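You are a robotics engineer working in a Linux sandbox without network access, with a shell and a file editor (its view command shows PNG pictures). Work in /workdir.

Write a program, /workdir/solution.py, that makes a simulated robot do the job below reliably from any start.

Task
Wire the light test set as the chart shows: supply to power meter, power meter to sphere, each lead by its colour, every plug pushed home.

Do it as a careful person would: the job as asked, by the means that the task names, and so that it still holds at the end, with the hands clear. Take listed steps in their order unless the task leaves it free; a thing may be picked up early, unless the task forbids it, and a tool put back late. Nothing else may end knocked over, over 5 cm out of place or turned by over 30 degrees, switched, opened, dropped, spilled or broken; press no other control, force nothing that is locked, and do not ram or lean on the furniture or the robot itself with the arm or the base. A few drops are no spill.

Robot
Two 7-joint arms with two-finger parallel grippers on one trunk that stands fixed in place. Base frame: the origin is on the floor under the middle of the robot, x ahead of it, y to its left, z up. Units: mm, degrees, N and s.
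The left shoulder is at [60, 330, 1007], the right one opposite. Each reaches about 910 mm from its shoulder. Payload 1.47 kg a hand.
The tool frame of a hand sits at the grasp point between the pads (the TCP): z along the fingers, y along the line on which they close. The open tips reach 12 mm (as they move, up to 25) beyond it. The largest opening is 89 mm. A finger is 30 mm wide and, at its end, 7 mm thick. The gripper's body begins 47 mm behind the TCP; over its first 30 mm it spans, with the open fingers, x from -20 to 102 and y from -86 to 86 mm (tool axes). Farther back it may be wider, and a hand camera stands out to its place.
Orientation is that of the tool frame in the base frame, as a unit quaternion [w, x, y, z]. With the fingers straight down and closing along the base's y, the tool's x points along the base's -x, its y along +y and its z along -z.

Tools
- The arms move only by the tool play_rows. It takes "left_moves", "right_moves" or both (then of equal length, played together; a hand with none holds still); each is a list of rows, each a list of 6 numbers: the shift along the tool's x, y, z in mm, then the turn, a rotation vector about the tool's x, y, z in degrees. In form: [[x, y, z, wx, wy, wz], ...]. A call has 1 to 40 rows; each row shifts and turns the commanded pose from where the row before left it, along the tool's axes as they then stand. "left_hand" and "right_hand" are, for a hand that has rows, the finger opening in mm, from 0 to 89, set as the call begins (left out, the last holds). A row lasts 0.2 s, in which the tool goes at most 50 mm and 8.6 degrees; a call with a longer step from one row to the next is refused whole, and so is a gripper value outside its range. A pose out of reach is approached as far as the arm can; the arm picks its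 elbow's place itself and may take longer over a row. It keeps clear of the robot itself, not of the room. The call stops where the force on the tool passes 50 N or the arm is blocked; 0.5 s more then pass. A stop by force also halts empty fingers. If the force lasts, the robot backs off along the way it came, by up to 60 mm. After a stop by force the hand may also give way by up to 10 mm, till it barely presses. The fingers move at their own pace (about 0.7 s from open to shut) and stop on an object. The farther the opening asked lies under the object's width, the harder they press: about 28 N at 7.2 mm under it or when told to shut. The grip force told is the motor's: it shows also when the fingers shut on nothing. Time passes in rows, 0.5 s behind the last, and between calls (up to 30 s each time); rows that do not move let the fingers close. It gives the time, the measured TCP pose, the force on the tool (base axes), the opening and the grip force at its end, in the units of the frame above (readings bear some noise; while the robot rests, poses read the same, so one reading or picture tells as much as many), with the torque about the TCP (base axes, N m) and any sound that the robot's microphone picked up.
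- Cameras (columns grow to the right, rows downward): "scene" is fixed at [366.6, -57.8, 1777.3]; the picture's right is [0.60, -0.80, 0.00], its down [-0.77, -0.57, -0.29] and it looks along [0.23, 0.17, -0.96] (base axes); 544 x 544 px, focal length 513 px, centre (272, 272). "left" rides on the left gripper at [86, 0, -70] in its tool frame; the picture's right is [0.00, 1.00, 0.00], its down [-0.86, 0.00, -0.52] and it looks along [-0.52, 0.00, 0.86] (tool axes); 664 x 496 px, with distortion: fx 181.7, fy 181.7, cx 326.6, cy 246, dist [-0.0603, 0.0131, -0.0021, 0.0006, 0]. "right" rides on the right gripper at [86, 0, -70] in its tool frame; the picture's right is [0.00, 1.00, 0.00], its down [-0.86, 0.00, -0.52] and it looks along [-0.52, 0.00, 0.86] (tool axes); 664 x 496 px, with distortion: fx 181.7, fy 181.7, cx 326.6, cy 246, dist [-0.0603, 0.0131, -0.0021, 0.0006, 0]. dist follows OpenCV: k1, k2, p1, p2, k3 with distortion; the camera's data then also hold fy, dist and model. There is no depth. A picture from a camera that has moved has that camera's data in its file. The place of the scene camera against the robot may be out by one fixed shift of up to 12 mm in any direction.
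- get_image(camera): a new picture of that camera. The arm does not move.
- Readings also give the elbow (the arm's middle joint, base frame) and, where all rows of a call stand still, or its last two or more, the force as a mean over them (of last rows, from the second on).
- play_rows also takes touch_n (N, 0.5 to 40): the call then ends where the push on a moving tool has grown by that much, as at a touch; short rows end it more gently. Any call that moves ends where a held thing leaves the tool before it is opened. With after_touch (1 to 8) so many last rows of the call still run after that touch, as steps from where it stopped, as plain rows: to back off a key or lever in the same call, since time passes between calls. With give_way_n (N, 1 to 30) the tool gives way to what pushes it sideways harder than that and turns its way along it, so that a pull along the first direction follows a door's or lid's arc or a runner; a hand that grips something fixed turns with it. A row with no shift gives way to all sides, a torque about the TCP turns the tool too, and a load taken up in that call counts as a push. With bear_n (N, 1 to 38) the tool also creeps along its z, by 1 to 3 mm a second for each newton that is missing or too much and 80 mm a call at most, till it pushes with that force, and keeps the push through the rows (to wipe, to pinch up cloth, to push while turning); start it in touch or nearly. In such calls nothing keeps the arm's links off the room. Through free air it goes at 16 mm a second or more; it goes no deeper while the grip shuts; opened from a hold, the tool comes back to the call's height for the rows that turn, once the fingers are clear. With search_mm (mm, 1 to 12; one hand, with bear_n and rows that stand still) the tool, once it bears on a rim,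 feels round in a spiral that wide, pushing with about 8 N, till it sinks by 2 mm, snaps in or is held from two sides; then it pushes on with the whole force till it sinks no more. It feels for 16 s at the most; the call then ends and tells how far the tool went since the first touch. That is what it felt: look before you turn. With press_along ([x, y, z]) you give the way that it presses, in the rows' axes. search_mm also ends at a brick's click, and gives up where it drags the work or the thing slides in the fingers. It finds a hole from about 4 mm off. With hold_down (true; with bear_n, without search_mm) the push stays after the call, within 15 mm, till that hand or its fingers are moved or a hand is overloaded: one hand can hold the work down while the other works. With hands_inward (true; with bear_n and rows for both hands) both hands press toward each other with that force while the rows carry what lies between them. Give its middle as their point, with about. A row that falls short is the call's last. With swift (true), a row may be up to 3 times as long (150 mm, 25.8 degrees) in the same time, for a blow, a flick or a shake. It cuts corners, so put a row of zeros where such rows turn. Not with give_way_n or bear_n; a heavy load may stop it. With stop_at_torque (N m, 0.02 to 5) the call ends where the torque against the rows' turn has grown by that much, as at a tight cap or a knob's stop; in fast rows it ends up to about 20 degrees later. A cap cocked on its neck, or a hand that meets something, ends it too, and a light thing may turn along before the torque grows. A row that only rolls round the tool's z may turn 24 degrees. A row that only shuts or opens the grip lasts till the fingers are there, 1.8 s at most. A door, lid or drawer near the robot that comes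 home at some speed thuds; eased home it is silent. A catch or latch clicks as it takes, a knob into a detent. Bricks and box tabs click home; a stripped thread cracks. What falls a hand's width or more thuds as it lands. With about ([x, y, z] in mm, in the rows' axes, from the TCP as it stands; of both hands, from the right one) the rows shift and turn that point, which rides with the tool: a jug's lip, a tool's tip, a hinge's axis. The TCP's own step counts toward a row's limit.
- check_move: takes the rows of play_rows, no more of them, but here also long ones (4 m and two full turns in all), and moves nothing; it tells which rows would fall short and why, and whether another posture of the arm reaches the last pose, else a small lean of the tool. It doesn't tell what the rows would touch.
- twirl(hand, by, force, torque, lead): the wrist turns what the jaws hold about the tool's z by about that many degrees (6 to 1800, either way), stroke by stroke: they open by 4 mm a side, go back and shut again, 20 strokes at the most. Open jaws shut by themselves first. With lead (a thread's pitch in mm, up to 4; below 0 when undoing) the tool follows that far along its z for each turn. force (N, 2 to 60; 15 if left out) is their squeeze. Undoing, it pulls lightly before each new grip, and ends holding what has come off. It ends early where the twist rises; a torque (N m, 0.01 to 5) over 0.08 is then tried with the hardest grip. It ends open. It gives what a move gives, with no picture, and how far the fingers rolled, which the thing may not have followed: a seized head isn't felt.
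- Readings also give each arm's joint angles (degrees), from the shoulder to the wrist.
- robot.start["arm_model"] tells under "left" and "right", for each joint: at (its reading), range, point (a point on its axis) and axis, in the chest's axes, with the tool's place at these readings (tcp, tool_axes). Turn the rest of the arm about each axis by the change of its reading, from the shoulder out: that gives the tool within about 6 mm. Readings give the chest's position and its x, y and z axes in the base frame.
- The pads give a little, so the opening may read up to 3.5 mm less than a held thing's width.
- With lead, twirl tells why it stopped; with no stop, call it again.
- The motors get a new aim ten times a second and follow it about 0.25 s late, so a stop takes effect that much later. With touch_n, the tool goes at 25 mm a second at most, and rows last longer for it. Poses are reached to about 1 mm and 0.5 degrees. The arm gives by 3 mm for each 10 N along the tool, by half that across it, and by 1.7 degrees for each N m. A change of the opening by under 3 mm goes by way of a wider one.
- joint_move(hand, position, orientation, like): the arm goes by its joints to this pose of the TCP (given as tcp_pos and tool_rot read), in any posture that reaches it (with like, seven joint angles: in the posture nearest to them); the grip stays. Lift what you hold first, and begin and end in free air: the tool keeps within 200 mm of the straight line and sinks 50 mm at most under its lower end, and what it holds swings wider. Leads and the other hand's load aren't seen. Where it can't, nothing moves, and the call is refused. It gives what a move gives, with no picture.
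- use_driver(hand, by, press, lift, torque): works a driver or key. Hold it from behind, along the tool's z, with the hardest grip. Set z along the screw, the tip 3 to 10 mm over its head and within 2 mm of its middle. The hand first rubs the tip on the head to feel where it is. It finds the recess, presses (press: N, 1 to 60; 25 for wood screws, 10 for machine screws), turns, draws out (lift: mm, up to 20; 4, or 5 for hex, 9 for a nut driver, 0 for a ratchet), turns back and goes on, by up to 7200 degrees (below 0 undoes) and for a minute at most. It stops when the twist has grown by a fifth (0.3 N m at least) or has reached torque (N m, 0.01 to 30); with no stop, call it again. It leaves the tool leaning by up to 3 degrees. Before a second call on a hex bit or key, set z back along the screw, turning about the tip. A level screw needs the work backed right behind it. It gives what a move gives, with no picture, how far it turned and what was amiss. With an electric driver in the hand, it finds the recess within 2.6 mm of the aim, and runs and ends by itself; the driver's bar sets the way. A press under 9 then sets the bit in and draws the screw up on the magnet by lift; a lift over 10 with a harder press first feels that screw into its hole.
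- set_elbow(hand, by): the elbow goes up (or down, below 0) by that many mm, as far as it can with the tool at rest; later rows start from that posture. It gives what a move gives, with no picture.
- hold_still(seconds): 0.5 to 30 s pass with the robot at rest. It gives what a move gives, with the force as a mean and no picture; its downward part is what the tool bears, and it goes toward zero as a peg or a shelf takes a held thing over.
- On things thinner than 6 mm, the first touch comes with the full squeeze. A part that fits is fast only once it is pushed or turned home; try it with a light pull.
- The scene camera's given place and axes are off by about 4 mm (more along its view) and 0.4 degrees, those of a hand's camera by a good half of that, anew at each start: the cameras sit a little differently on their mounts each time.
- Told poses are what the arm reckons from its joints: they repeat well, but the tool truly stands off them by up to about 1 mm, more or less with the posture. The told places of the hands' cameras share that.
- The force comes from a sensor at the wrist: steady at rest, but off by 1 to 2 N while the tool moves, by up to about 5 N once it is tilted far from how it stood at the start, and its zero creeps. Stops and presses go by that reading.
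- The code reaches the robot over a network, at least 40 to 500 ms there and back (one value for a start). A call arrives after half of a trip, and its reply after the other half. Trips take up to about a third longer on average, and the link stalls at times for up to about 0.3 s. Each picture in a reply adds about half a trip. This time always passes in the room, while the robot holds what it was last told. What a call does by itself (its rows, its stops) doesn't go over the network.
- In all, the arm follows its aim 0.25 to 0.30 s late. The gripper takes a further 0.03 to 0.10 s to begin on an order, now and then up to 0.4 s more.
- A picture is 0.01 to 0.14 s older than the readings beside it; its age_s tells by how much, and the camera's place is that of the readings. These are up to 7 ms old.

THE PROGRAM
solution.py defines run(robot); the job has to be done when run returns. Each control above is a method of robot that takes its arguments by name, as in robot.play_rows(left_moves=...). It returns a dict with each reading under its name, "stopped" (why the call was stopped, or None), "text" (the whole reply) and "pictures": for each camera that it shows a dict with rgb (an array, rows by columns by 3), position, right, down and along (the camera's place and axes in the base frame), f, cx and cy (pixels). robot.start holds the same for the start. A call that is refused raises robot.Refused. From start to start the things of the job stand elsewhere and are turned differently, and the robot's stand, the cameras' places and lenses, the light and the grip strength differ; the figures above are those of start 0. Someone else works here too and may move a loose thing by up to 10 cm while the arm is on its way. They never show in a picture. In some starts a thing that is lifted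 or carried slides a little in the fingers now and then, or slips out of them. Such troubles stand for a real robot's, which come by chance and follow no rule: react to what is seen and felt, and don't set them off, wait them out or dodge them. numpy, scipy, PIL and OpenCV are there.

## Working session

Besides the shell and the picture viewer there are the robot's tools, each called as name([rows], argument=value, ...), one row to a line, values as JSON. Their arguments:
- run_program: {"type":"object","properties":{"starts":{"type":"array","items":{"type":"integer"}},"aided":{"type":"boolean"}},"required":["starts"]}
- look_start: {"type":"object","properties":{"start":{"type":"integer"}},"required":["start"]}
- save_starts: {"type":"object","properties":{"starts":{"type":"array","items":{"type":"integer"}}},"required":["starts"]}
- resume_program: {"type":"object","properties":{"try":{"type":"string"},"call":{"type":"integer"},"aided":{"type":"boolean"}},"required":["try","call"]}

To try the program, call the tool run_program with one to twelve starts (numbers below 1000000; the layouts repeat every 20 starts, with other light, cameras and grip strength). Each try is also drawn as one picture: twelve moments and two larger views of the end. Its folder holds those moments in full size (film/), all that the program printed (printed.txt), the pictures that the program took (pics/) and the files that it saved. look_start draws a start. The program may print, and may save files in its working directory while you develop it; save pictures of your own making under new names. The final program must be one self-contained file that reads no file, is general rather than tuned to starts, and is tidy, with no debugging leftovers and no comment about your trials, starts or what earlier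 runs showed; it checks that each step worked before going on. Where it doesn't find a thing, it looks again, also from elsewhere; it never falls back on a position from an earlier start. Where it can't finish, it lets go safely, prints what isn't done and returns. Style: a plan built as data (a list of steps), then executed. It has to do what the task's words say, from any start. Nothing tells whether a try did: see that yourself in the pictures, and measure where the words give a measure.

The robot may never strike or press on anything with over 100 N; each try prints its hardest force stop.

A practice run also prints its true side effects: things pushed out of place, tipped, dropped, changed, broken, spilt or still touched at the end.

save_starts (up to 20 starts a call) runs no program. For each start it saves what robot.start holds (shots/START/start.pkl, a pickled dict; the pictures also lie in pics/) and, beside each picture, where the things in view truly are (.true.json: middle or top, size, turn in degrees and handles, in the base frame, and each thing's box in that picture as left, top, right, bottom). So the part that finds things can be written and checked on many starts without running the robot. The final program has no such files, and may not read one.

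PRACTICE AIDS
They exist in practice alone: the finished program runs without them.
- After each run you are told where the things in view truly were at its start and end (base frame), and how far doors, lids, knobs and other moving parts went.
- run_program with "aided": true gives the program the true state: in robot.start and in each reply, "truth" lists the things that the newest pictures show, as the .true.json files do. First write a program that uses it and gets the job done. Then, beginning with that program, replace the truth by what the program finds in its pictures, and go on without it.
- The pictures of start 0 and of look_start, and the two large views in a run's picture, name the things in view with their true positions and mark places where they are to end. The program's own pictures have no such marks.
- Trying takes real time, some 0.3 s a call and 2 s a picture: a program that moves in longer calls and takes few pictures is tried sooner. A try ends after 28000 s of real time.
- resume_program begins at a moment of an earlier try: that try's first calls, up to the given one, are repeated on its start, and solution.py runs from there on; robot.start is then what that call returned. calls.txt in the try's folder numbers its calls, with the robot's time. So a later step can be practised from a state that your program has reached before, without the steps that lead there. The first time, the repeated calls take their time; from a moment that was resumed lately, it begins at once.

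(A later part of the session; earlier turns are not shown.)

View /workdir/dev/m1.png

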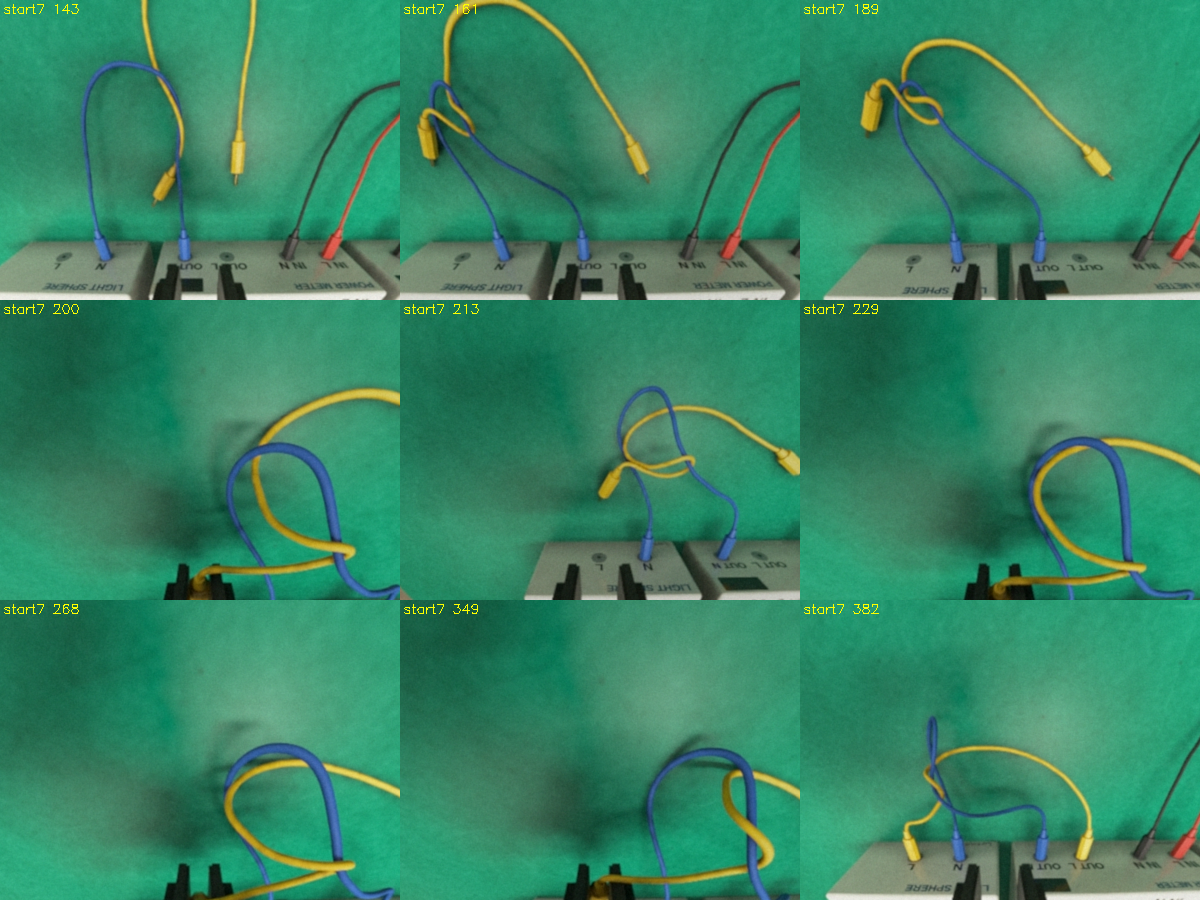

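```bash
cd /workdir/dev && wc -l p*.py && cat p1_head.py && cat p3_arms.py
```

```text
   79 p1_head.py
  420 p2_vision.py
  178 p3_arms.py
  563 p4_job.py
   99 p9_debug.py
 1339 total
"""Wire the light test set as its chart shows.

The hand cameras find the row of sockets and the loose plugs. Each plug is
taken from above, lined up with its socket in the hand's picture, felt into the
hole and pushed until it snaps home. Units: mm, degrees, N; base frame.
"""
import re
from collections import Counter
from contextlib import suppress
from dataclasses import dataclass, replace
from functools import cached_property, lru_cache
from itertools import product
from statistics import median_low

import cv2
import numpy as np
from scipy import ndimage, optimize
from scipy.spatial.transform import Rotation

# ---------------------------------------------------------------- the test set

# The chart, in the task's two stages: (colour, left socket, right socket).
CHART = (
    (("red", "supply L", "meter IN L"), ("black", "supply N", "meter IN N")),
    (("yellow", "meter OUT L", "sphere L"), ("blue", "meter OUT N", "sphere N")),
)
STAGES = [[socket for _, *sockets in stage for socket in sockets] for stage in CHART]
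SOCKET_COLOUR = {socket: colour for stage in CHART for colour, *sockets in stage for socket in sockets}
# The sockets from left to right, with their distance from the first one.
SOCKET_ROW = {
    "supply L": 0, "supply N": 60, "meter IN L": 165, "meter IN N": 220,
    "meter OUT L": 300, "meter OUT N": 355, "sphere N": 460, "sphere L": 520,
}
SOCKET_HEIGHT = 40.0    # over the bench, as are the next two
CASE_HEIGHT = 105.0
SPHERE_HEIGHT = 200.0
SPHERE_DEPTH = 140.0    # behind the sockets
SPHERE_RADIUS = 96.0
RING_RADIUS = 10.0
HOLE_RADIUS = 2.5

# A plug, measured along its axis from the middle of its body towards the pin.
PLUG_RADIUS = 7.0
BODY_END = 16.0
PIN_END = 32.0
SLEEVE_END = -26.0
SLEEVE_RADIUS = 3.9
CABLE_RADIUS = 2.0
CABLE_LENGTH = 360.0

# A finger.
FINGER_END = 25.0    # beyond the TCP, with the gripper nearly shut
FINGER_HALF_WIDTH = 15.0
FINGER_THICKNESS = 7.0
# Two corners of the box that a wide open finger looks like, in the tool's axes; y counts from the opening.
OPEN_FINGER = ((-14.0, 1.0, -30.0), (14.0, 8.0, 10.8))

# The leads' colours, as log(red / green) and log(blue / green).
CHROMA = {"red": (0.9, -0.13), "black": (0.0, -0.04), "yellow": (0.1, -0.9), "blue": (-0.38, 0.45)}

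UP = np.array([0.0, 0.0, 1.0])


class Setback(Exception):
    """A step did not work out; the text says what was seen or felt."""


def unit(v):
    return v / np.linalg.norm(v, axis=-1, keepdims=True)


def heading(yaw):
    return np.array([np.cos(np.radians(yaw)), np.sin(np.radians(yaw)), 0.0])


def wrap(angle):
    return (angle + 180.0) % 360.0 - 180.0



# ------------------------------------------------------------------------ arms

STILL = [0.0] * 6
REST_PLACE = (400.0, 400.0, 1000.0)    # of the left hand; the right one mirrors it
REST_JOINTS = [-123.0, 48.0, 128.0, 133.0, -36.0, 82.0, -158.0]    # elbow out, so the wrist can turn
ELBOW_SWING = 50.0
GIVE = 0.35    # mm by which a held plug yields for each N


@dataclass
class Pose:
    """A place of the TCP. The fingers point down and lean towards the heading; the camera is behind."""
    position: np.ndarray
    yaw: float = 0.0
    tilt: float = 0.0

    @property
    def frame(self):
        return Rotation.from_euler("yz", [-self.tilt, self.yaw], degrees=True).as_matrix() * [-1, 1, -1]

    def moved(self, shift):
        return replace(self, position=self.position + shift)

    def at_height(self, z):
        return self.moved((z - self.position[2]) * UP)

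    def steps_to(self, goal, shift, turn):
        """Poses on the straight way to the goal, no more than shift and turn apart."""
        way, yaw, tilt = goal.position - self.position, goal.yaw - self.yaw, goal.tilt - self.tilt
        count = int(max(np.linalg.norm(way) / shift, np.hypot(yaw, tilt) / turn)) + 1
        return [Pose(self.position + part * way, self.yaw + part * yaw, self.tilt + part * tilt)
                for part in np.arange(1, count + 1) / count]


class Arm:
    """One arm with its hand and camera."""

    def __init__(self, robot, side):
        self.robot, self.side = robot, side
        self.outward = 1.0 if side == "left" else -1.0
        self.reply = robot.start
        self.mount_error = np.zeros(3)    # of the camera, in the tool's axes
        self.sounds = set()               # heard, and not yet attended to

    def reading(self, name):
        return np.asarray(self.reply[f"{self.side}_{name}"], float)

    @property
    def position(self):
        return self.reading("tcp_pos")

    @property
    def frame(self):
        return Rotation.from_quat(np.roll(self.reading("tool_rot"), -1)).as_matrix()

    @property
    def pose(self):
        """The measured pose, its heading counted the way the wrist has turned."""
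        frame = self.frame
        yaw = np.degrees(np.arctan2(-frame[0, 1], frame[1, 1]))
        middle = 100.0 * self.outward
        return Pose(self.position, middle + wrap(yaw - middle), np.degrees(np.arctan2(-frame[2, 0], -frame[2, 2])))

    @property
    def width(self):
        return float(self.reading("gripper_width"))

    def rows_through(self, route, shift, turn):
        rows, last, frame = [], self.pose, self.frame
        askew = Rotation.from_matrix(frame.T @ last.frame).as_rotvec(degrees=True)
        if np.linalg.norm(askew) > 1.0:
            count = int(np.linalg.norm(askew) / turn) + 1
            rows, frame = [[0, 0, 0, *askew / count]] * count, last.frame
        for goal in route:
            for pose in last.steps_to(goal, shift, turn):
                rows.append([*frame.T @ (pose.position - last.position),
                             *Rotation.from_matrix(frame.T @ pose.frame).as_rotvec(degrees=True)])
                last, frame = pose, pose.frame
        return rows

    def as_moves(self, rows):
        return {f"{self.side}_moves": [[float(value) for value in row] for row in rows]}

    def play(self, rows, opening=None, **options):
        """Play any number of rows; tells why the arm stopped, if it did."""
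        if opening is not None:
            options[f"{self.side}_hand"] = float(opening)
        for start in range(0, len(rows), 40):
            self.reply = self.robot.play_rows(**self.as_moves(rows[start:start + 40]), **options)
            for line in self.reply["text"].splitlines():
                if line.startswith("heard"):
                    self.sounds.update(re.findall(r"\w+", line))
            if self.reply["stopped"]:
                break
        return self.reply["stopped"]

    def has_heard(self, sound):
        """Whether this sound has come since it was last asked for."""
        heard = sound in self.sounds
        self.sounds.discard(sound)
        return heard

    def reaches(self, route):
        rows = self.rows_through(route, 300.0, 60.0)
        return "every row is in reach" in self.robot.check_move(**self.as_moves(rows))["text"]

    def go(self, *route, opening=None, pace=40.0, within=2.5, **options):
        """Move through free air, and close up on the last pose until it is met."""
        for _ in range(2):
            stopped = self.play(self.rows_through(route, pace, 7.0) + [STILL], opening, **options)
            if stopped:
                raise Setback(f"the {self.side} arm was stopped: {stopped}")
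            route = route[-1:]
            miss = np.linalg.norm(route[0].position - self.position)
            if miss < within:
                return
        if miss > 3.0:
            raise Setback(f"the {self.side} arm stays {miss:.0f} mm short of its aim")

    def shift(self, way, pace=5.0, **options):
        """Shift the aim without turning; fit for use in contact."""
        count = int(np.linalg.norm(way) / pace) + 1
        return self.play([[*self.frame.T @ way / count, 0, 0, 0]] * count, **options)

    def feel(self, way, force=3.0):
        """Creep along the way; tells whether something was met."""
        return bool(self.shift(way, pace=1.5, touch_n=force))

    def press(self, direction, force, **options):
        """Bear on in a direction; tells whether something snapped."""
        self.sounds.discard("snap")
        self.play([STILL] * 5, bear_n=force, press_along=(self.frame.T @ direction).tolist(), **options)
        return self.has_heard("snap")

    def load(self, direction):
        """The force on the hand in this direction."""
        return float(self.reading("contact_force") @ direction)

    def ease(self, direction):
        """Give way along a direction until the hand neither pushes nor pulls."""
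        for _ in range(4):
            if abs(self.load(direction)) > 3.0:
                self.shift(GIVE * self.load(direction) * direction, pace=1.5)

    def set_fingers(self, opening):
        self.play([STILL] * 3, opening)

    def look(self):
        picture = self.robot.get_image(camera=self.side)["pictures"][self.side]
        return View(picture, self.frame @ self.mount_error)

    def spread_elbow(self):
        """Swing the elbow outward again where it has crept up or inward."""
        shoulder = np.asarray(self.robot.start["arm_model"][self.side]["point"][0]) + self.reply["chest position"]
        reach = unit(self.position - 230.0 * self.frame[:, 2] - shoulder)
        up = UP - reach[2] * reach
        elbow = self.reading("elbow") - shoulder
        high, wide = elbow @ unit(up), elbow @ np.cross(unit(up), reach) * self.outward
        swing = np.degrees(np.arctan2(wide, high))
        if swing < 3.0:
            pose = self.pose
            self.rest()
            self.go(pose)
        elif swing < ELBOW_SWING - 12.0:
            drop = (np.hypot(high, wide) * np.cos(np.radians(ELBOW_SWING)) - high) * np.linalg.norm(up)
            self.reply = self.robot.set_elbow(hand=self.side, by=float(drop))

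    def rest(self):
        """Go to the resting place at the side, and take the resting posture there."""
        place = Pose(np.array(REST_PLACE) * [1, self.outward, 1])
        self.play(self.rows_through([place], 40.0, 7.0))
        if np.abs(self.reading("joint angles") - REST_JOINTS).max() > 25:
            self.reply = self.robot.joint_move(
                hand=self.side, position=place.position.tolist(), like=REST_JOINTS,
                orientation=np.roll(Rotation.from_matrix(place.frame).as_quat(), 1).tolist())
        self.go(place)
```

```bash
cd /workdir/dev && cat p2_vision.py
```

```text
# ---------------------------------------------------------------------- vision

FINGER_ROW = 8    # the fingers begin at least this many rows under a picture's centre


@lru_cache(maxsize=None)
def lens_rays(shape, fx, fy, cx, cy, dist):
    """The direction of each pixel in the camera's axes."""
    rows, cols = np.indices(shape, dtype=float)
    seen_x, seen_y = (cols - cx) / fx, (rows - cy) / fy
    x, y = seen_x, seen_y
    for _ in range(25):
        bent_x, bent_y = distort(x, y, dist)
        x, y = x + 0.6 * (seen_x - bent_x), y + 0.6 * (seen_y - bent_y)
    return unit(np.dstack([x, y, np.ones(shape)]))


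def distort(x, y, dist):
    k1, k2, p1, p2, k3 = dist
    r2 = x * x + y * y
    gain = 1 + r2 * (k1 + r2 * (k2 + r2 * k3))
    return (x * gain + 2 * p1 * x * y + p2 * (r2 + 2 * x * x),
            y * gain + p1 * (r2 + 2 * y * y) + 2 * p2 * x * y)


class View:
    """A hand camera's picture together with the place it was taken from."""

    def __init__(self, picture, mount_error=0.0):
        self.rgb = np.asarray(picture["rgb"], np.float32)
        self.origin = np.asarray(picture["position"], float) + mount_error
        self.axes = np.array([picture["right"], picture["down"], picture["along"]], float)
        self.lens = (picture["f"], picture.get("fy", picture["f"]), picture["cx"] - 0.5, picture["cy"] - 0.5)
        self.dist = tuple(float(k) for k in picture.get("dist", [0] * 5))
        self.grey = self.rgb.mean(axis=2)
        self.usable = np.indices(self.grey.shape)[0] < self.lens[3] + FINGER_ROW

    @cached_property
    def rays(self):
        return lens_rays(self.grey.shape, *self.lens, self.dist) @ self.axes

    def keep_to_bench(self, panel, bench):
        """Leave out the pixels that look past the bench in front of the panel."""
        fall = np.maximum(-self.rays[..., 2:], 1e-3)
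        self.usable &= panel.gap(self.origin + self.rays * (self.origin[2] - bench) / fall) > 4.0

    def project(self, points):
        local = (points - self.origin) @ self.axes.T
        depth = np.maximum(local[..., 2], 1e-3)
        x, y = distort(np.clip(local[..., 0] / depth, -4, 4), np.clip(local[..., 1] / depth, -4, 4), self.dist)
        fx, fy, cx, cy = self.lens
        return np.stack([cx + fx * x, cy + fy * y], axis=-1)

    def sample(self, image, points):
        """The image's values where these points (rows by columns by 3) show; 0 outside it."""
        pixels = self.project(points).astype(np.float32)
        return cv2.remap(image.astype(np.float32), pixels[..., 0], pixels[..., 1], cv2.INTER_LINEAR)

    def colours_at(self, points):
        return self.sample(self.rgb, points) + 10.0

    @cached_property
    def chroma(self):
        rgb = cv2.GaussianBlur(self.rgb, (0, 0), 0.6) + 10.0
        return np.log(rgb[..., ::2] / rgb[..., 1:2])

    @cached_property
    def mat(self):
        """Pixels that show the bench's green mat."""
        red, blue = self.chroma[..., 0], self.chroma[..., 1]
        return (red < -0.2) & (blue < -0.1) & (blue > -0.55) & self.usable

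    @cached_property
    def shares(self):
        """For each lead's colour, how much of each pixel it fills, judged against the mat nearby."""
        weight = ndimage.binary_erosion(self.mat, iterations=2).astype(np.float32)
        spread = [cv2.GaussianBlur(np.dstack([self.chroma * weight[..., None], weight]), (0, 0), sigma)
                  for sigma in (6, 30)]
        total = spread[0] + 0.02 * spread[1] + 1e-6 * np.array([-1.0, -0.27, 1.0])
        ground = total[..., :2] / total[..., 2:]
        red, blue = self.chroma[..., 0], self.chroma[..., 1]
        cores = {"red": (red > 0.3) & (blue > -0.5), "yellow": (red > -0.35) & (blue < -0.5), "blue": blue > 0.17}
        # A bright colour's blurred rim passes through grey.
        rims = ndimage.binary_dilation(cores["red"] | cores["yellow"] | cores["blue"], iterations=3)
        cores["black"] = (red > -0.35) & ~rims
        nearest = np.argmin([cv2.distanceTransform((~core).astype(np.uint8), cv2.DIST_L2, 3)
                             for core in cores.values()], axis=0)
        shares = {}
        for k, colour in enumerate(cores):
            way = np.array(CHROMA[colour]) - ground
            along = ((self.chroma - ground) * way).sum(axis=2) / (way * way).sum(axis=2)
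            shares[colour] = np.clip(along, 0, 1) * (nearest == k) * self.usable
        return shares

    def others(self, colour):
        """How much of each pixel the other leads fill."""
        return sum(share for other, share in self.shares.items() if other != colour)


def sheet(centre, right, down, half_width, half_height, step):
    """A grid of points on a plane, laid out like a picture."""
    cols, rows = (np.arange(-round(half / step), round(half / step) + 1) * step for half in (half_width, half_height))
    return centre + cols[None, :, None] * right + rows[:, None, None] * down


def ring_pattern(reach, step):
    """A socket as it looks from the front: dark hole, grey ring, light panel."""
    half = round(reach / step)
    radius = np.hypot(*np.mgrid[-half:half + 1, -half:half + 1]) * step
    edge = lambda at: np.clip((radius - at) / max(step, 1.5) + 0.5, 0, 1)
    return (0.6 * edge(HOLE_RADIUS) + 0.4 * edge(RING_RADIUS)).astype(np.float32)


def disc(size):
    return cv2.getStructuringElement(cv2.MORPH_ELLIPSE, (size, size))


def match(image, pattern):
    """The likeness of the image to the pattern round each pixel, from -1 to 1."""
    rows, cols = (size // 2 for size in pattern.shape)
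    likeness = cv2.matchTemplate(image, pattern, cv2.TM_CCOEFF_NORMED)
    return np.pad(likeness, ((rows, rows), (cols, cols)), constant_values=-1)


def best_place(points, likeness):
    index = np.unravel_index(np.argmax(likeness), likeness.shape)
    return points[index], float(likeness[index])


@dataclass
class Panel:
    """The instruments' common front: the first socket's place and the way the plugs go in."""
    first: np.ndarray
    yaw: float

    @property
    def inward(self):
        return heading(self.yaw)

    @property
    def right(self):
        return heading(self.yaw - 90)

    def socket(self, name):
        return self.first + SOCKET_ROW[name] * self.right

    def gap(self, points):
        """How far the points lie in front of the panel."""
        return (self.first - points) @ self.inward


def find_mount_error(view, position, frame, width):
    """How far the camera truly sits from its told place, judged by the open fingertips; None if unclear."""
    step, lines, misses = 0.2, [], []
    for side in (-1, 1):
        box = (np.array(OPEN_FINGER) + [0, width / 2, 0]) * [1, side, 1]
        tip = position + frame @ [box[1, 0] - 4.0, box[0, 1], box[1, 2]]
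        ahead = unit(np.cross(frame[:, 1], tip - view.origin))
        rays = (sheet(tip, frame[:, 1], ahead, 12, 10, step) - view.origin) @ frame
        ends = (box - (view.origin - position) @ frame) / rays[..., None, :]
        beside = ends.min(axis=2).max(axis=2) > ends.max(axis=2).min(axis=2)
        points = sheet(tip, frame[:, 1], ahead, 24, 22, step)
        tone = np.log(view.colours_at(points)[..., 1])
        place, likeness = best_place(points, match(tone, cv2.GaussianBlur(beside.astype(np.float32), (0, 0), 3)))
        if likeness < 0.8:
            return None
        sight = unit(place - view.origin)
        lines.append(np.eye(3) - np.outer(sight, sight))
        misses.append(lines[-1] @ (tip - view.origin))
    return np.linalg.solve(sum(lines), sum(misses))


def find_hole(view, panel, socket):
    """The socket's hole as it shows between the fingers; None if it does not."""
    points = sheet(panel.socket(socket), panel.right, -UP, 11, 12, 0.2)
    place, likeness = best_place(points, match(view.sample(view.grey, points), ring_pattern(5, 0.2)))
    return place if likeness > 0.7 else None


def spot_sockets(view):
    """Points on the lines of sight to the sockets, by name, and a first guess of the panel."""
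    step, right = 2.0, heading(-90)
    pattern = ring_pattern(14, step)
    shifts = [round(offset / step) for offset in SOCKET_ROW.values()]
    best, first = 0.0, None
    for distance in 120 * 1.015 ** np.arange(105):
        points = sheet(view.origin + [distance, 0, -200], right, -UP, 760, 130, step)
        likeness = ndimage.maximum_filter(match(view.sample(view.grey, points), pattern), 5).clip(0) ** 2
        width = likeness.shape[1] - shifts[-1]
        place, score = best_place(points, sum(likeness[:, shift:shift + width] for shift in shifts))
        if score > best:
            best, first = score, place
    sights = {}
    if first is not None:
        for name, offset in SOCKET_ROW.items():
            points = sheet(first + offset * right, right, -UP, 24, 24, 0.5)
            place, likeness = best_place(points, match(view.sample(view.grey, points), ring_pattern(13, 0.5)))
            if likeness > 0.6:
                sights[name] = place
    return sights, first


def find_panel(views):
    """Fit the row of sockets to what the views show of it; None where they do not agree."""
    sights, guess = [], None
    for view in views:
        found, first = spot_sockets(view)
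        if len(found) >= 5:
            sights += [(name, view.origin, unit(place - view.origin)) for name, place in found.items()]
            guess = first
    if len({name for name, _, _ in sights}) < len(SOCKET_ROW):
        return None

    def misses(x):
        panel = Panel(x[:3], x[3])
        return np.concatenate([np.cross(panel.socket(name) - origin, ray) for name, origin, ray in sights])

    fit = optimize.least_squares(misses, [*guess, 0.0], loss="soft_l1", f_scale=2.0)
    return Panel(fit.x[:3], fit.x[3]) if np.sqrt(np.mean(fit.fun ** 2)) < 3.0 else None


@dataclass
class Rod:
    """A round piece of a lead, reaching from start to end along its axis."""
    centre: np.ndarray
    axis: np.ndarray
    radius: float
    start: float
    end: float

    def cover(self, origin, rays, margin=0.0):
        """How much of each line of sight the rod covers, with a pixel's worth of blur."""
        radius, start, end = self.radius + margin, self.start - margin, self.end + margin
        offset = origin - self.centre
        blur = np.linalg.norm(offset) / 400
        along = rays @ self.axis
        across = rays - along[..., None] * self.axis
        across2 = np.maximum((across * across).sum(axis=-1), 1e-6)
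        aside = offset - (offset @ self.axis) * self.axis
        nearest = -(across @ aside) / across2
        miss = np.linalg.norm(aside + nearest[..., None] * across, axis=-1)
        chord = np.abs(along) * np.sqrt(np.maximum(radius ** 2 - miss ** 2, 0) / across2)
        at = offset @ self.axis + nearest * along
        inside = np.minimum(radius - miss, np.minimum(at + chord - start, end - at + chord) * np.sqrt(across2))
        return 0.5 + 0.5 * np.tanh(0.5 * inside / blur)


def cover(rods, origin, rays, margin=0.0):
    return np.max([rod.cover(origin, rays, margin) for rod in rods], axis=0)


@dataclass
class Plug:
    """A level plug: its colour, the middle of its body, the way its pin points, and how well it matched."""
    colour: str
    centre: np.ndarray
    yaw: float
    misfit: float = 0.0

    @property
    def axis(self):
        return heading(self.yaw)

    @property
    def shell(self):
        """The coloured parts: body and sleeve."""
        return [Rod(self.centre, self.axis, PLUG_RADIUS + 0.2, -BODY_END, BODY_END),
                Rod(self.centre, self.axis, SLEEVE_RADIUS, SLEEVE_END, 0.0)]

    @property
    def pin(self):
        return Rod(self.centre, self.axis, CABLE_RADIUS, BODY_END, PIN_END)

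    @property
    def tail(self):
        """The cable's first stretch."""
        return Rod(self.centre, self.axis, CABLE_RADIUS, SLEEVE_END - 20.0, SLEEVE_END)

    def masked(self, view, points):
        """How much of what the view shows at these points is this plug."""
        rays = unit(points - view.origin)
        own = view.sample(view.shares[self.colour], points)
        own *= cover([*self.shell, self.tail], view.origin, rays, 2.5) > 0.5
        return np.maximum(own, self.pin.cover(view.origin, rays, 2.0) > 0.5)


class Stretch(Plug):
    """A short stretch of bare cable, held like a plug; its axis points to the plug's end of the lead."""

    def masked(self, view, points):
        rod = Rod(self.centre, self.axis, CABLE_RADIUS, -60.0, 60.0)
        own = view.sample(view.shares[self.colour], points)
        return own * (rod.cover(view.origin, unit(points - view.origin), 8.0) > 0.5)


def fit_plug(view, guess):
    """Move a plug's outline onto the pixels of its colour, passing over those that other leads hide."""
    sight = guess.centre - view.origin
    near = view.usable & (view.rays @ unit(sight) > np.cos(np.arctan(38 / np.linalg.norm(sight))))
    hidden = ndimage.binary_dilation(view.others(guess.colour) > 0.3)[near]
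    rays, target = view.rays[near], np.clip((view.shares[guess.colour][near] - 0.2) / 0.5, 0, 1)
    placed = lambda x: Plug(guess.colour, np.array([x[0], x[1], guess.centre[2]]), wrap(x[2]))
    x = [*guess.centre[:2], guess.yaw]
    for _ in range(2):
        plug = placed(x)
        shell = cover(plug.shell, view.origin, rays) > 0.5
        ends = cover([plug.pin, plug.tail], view.origin, rays, 1.5) > 0.5
        used = (cover(plug.shell, view.origin, rays, 5.0) > 0.5) & (shell | ~ends) & ~hidden
        if (used & shell).sum() < 20:
            return replace(guess, misfit=np.inf)
        fit = optimize.least_squares(lambda p: cover(placed(p).shell, view.origin, rays[used]) - target[used], x,
                                     x_scale=[1, 1, 4], diff_step=1e-4, max_nfev=15)
        x = fit.x
    plug = placed(x)
    shell = cover(plug.shell, view.origin, rays)
    shown = max(shell[used].sum(), 1.0)
    return replace(plug, misfit=float(np.sum(fit.fun ** 2) / shown + 0.15 * (1 - shown / max(shell.sum(), 1.0))))


def trace_cable(view, plug, length):
    """The cable from the plug's rear end on, as stretches 6 mm apart, as far as it can be followed."""
    scent = cv2.GaussianBlur(view.shares[plug.colour] + 0.5 * view.others(plug.colour), (0, 0), 1.0)
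    point, yaw, path = plug.centre + SLEEVE_END * plug.axis - 3.0 * UP, plug.yaw, []
    turns = np.arange(-27.0, 28.0, 3.0)
    for _ in range(round(length / 6.0)):
        fan = point - np.arange(4.0, 15.0, 2.0)[:, None, None] * np.array([heading(yaw + turn) for turn in turns])
        strength = view.sample(scent, fan).mean(axis=0) - 0.002 * np.abs(turns)
        if strength.max() < 0.2:
            break
        yaw += turns[np.argmax(strength)]
        point = point - 6.0 * heading(yaw)
        path.append(Stretch(plug.colour, point, yaw))
    return path


def find_plugs(view, colour, bench, seated):
    """The loose plugs of one colour that the view shows from steeply above, best match first."""
    foot = np.array([*view.origin[:2], bench + PLUG_RADIUS])
    points = sheet(foot, heading(-90), heading(180), 330, 330, 1.0)
    steep = np.linalg.norm(points - foot, axis=2) < 1.3 * (view.origin[2] - foot[2])
    free = np.zeros(points.shape[:2], np.uint8)
    mat = np.argwhere(ndimage.binary_opening(view.sample(view.mat, points) > 0.5, iterations=4))
    if len(mat) > 2:
        cv2.fillConvexPoly(free, cv2.convexHull(mat[:, ::-1].astype(np.int32)), 1)
    for plug in seated:
        if plug.colour == colour:
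            free[cover(plug.shell, view.origin, unit(points - view.origin), 3.0) > 0.5] = 0
    own = (view.sample(view.shares[colour], points) > 0.45) * free
    across = (view.sample(view.others(colour), points) > 0.3) * cv2.dilate(own, disc(11))
    plugs = []
    for solid in (own, own | across):
        labels, count = ndimage.label(cv2.morphologyEx(solid, cv2.MORPH_OPEN, disc(9)))
        for label in range(1, count + 1):
            blob = labels == label
            if not 130 < own[blob].sum() < 2500 or steep[blob].mean() < 0.5:
                continue
            middle, long_way = points[blob].mean(axis=0), np.linalg.eigh(np.cov(points[blob][:, :2].T))[1][:, 1]
            if any(np.linalg.norm(middle - plug.centre) < 12 and plug.misfit < 0.1 for plug in plugs):
                continue
            yaw = np.degrees(np.arctan2(long_way[1], long_way[0]))
            both_ways = [fit_plug(view, Plug(colour, middle, yaw + turn)) for turn in (0, 180)]
            plugs.append(min(both_ways, key=lambda p: p.misfit - 0.03 * len(trace_cable(view, p, 30.0))))
    return distinct(plug for plug in plugs if plug.misfit < 0.28)


def distinct(plugs):
    """The best match of each plug that was seen more than once, best first."""
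    kept = []
    for plug in sorted(plugs, key=lambda p: p.misfit):
        if all(np.linalg.norm(plug.centre - other.centre) > 13 for other in kept):
            kept.append(plug)
    return kept


def in_the_way(views, points, thing):
    """How many of the points hold something other than this plug or stretch, by all views that show them."""
    taken, shown = np.ones(points.shape[:2], bool), np.zeros(points.shape[:2], bool)
    for view in views:
        usable = view.sample(view.usable, points) > 0.99
        taken &= ~usable | (view.sample(view.others(None), points) - thing.masked(view, points) > 0.4)
        shown |= usable
    return int((taken & shown).sum())


def crossing(view, start, end, colour):
    """How much the view shows of other leads on the strip between two places."""
    way = unit((end - start) * [1, 1, 0])
    strip = sheet((start + end) / 2, np.cross(way, UP), way, 10, np.linalg.norm(end - start) / 2 + 15, 2.0)
    return int((view.sample(view.others(colour), strip) > 0.4).sum())


def colour_of(view, plug, start, end):
    """The lead's colour nearest to that of the plug's top between two places on its axis."""
    middle = plug.centre + (start + end) / 2 * plug.axis + (PLUG_RADIUS - 1.0) * UP
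    rgb = np.median(view.colours_at(sheet(middle, heading(plug.yaw - 90), plug.axis, 2, (end - start) / 2, 1.0)),
                    axis=(0, 1))
    return min(CHROMA, key=lambda name: np.linalg.norm(np.log(rgb[::2] / rgb[1]) - CHROMA[name]))


def find_slide(view, plug):
    """How far a held plug's front end shows off its due place, against the panel; None if it does not show."""
    step, front, right = 0.25, plug.centre + BODY_END * plug.axis, heading(plug.yaw - 90)
    ahead = unit(np.cross(right, front - view.origin))
    edge = front + PLUG_RADIUS * (UP @ ahead) * ahead
    window = sheet(edge, right, ahead, 5, 6, step)
    pattern = cover(plug.shell, view.origin, unit(window - view.origin)).astype(np.float32)
    points = sheet(edge, right, ahead, 5.5, 16, step)
    tone = np.log(view.colours_at(points))
    likeness = np.max([np.abs(match(image, pattern))
                       for image in (tone[..., 1], tone[..., 0] - tone[..., 2])], axis=0)
    likeness[match(tone[..., 1], pattern) == -1] = 0
    place, score = best_place(points, likeness)
    return float((place - edge) @ ahead) if score > 0.7 else None


def shows_plug(view, plug):
    """Whether the view shows a plug of this colour, with its cable, standing out of the panel here."""
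    tail = sheet(plug.centre + (SLEEVE_END - 6.0) * plug.axis, heading(plug.yaw - 90), plug.axis, 5, 6, 1.0)
    cable = view.sample(view.shares[plug.colour], tail).max(axis=1)
    return colour_of(view, plug, -12.0, -4.0) == plug.colour and np.median(cable) > 0.45
```

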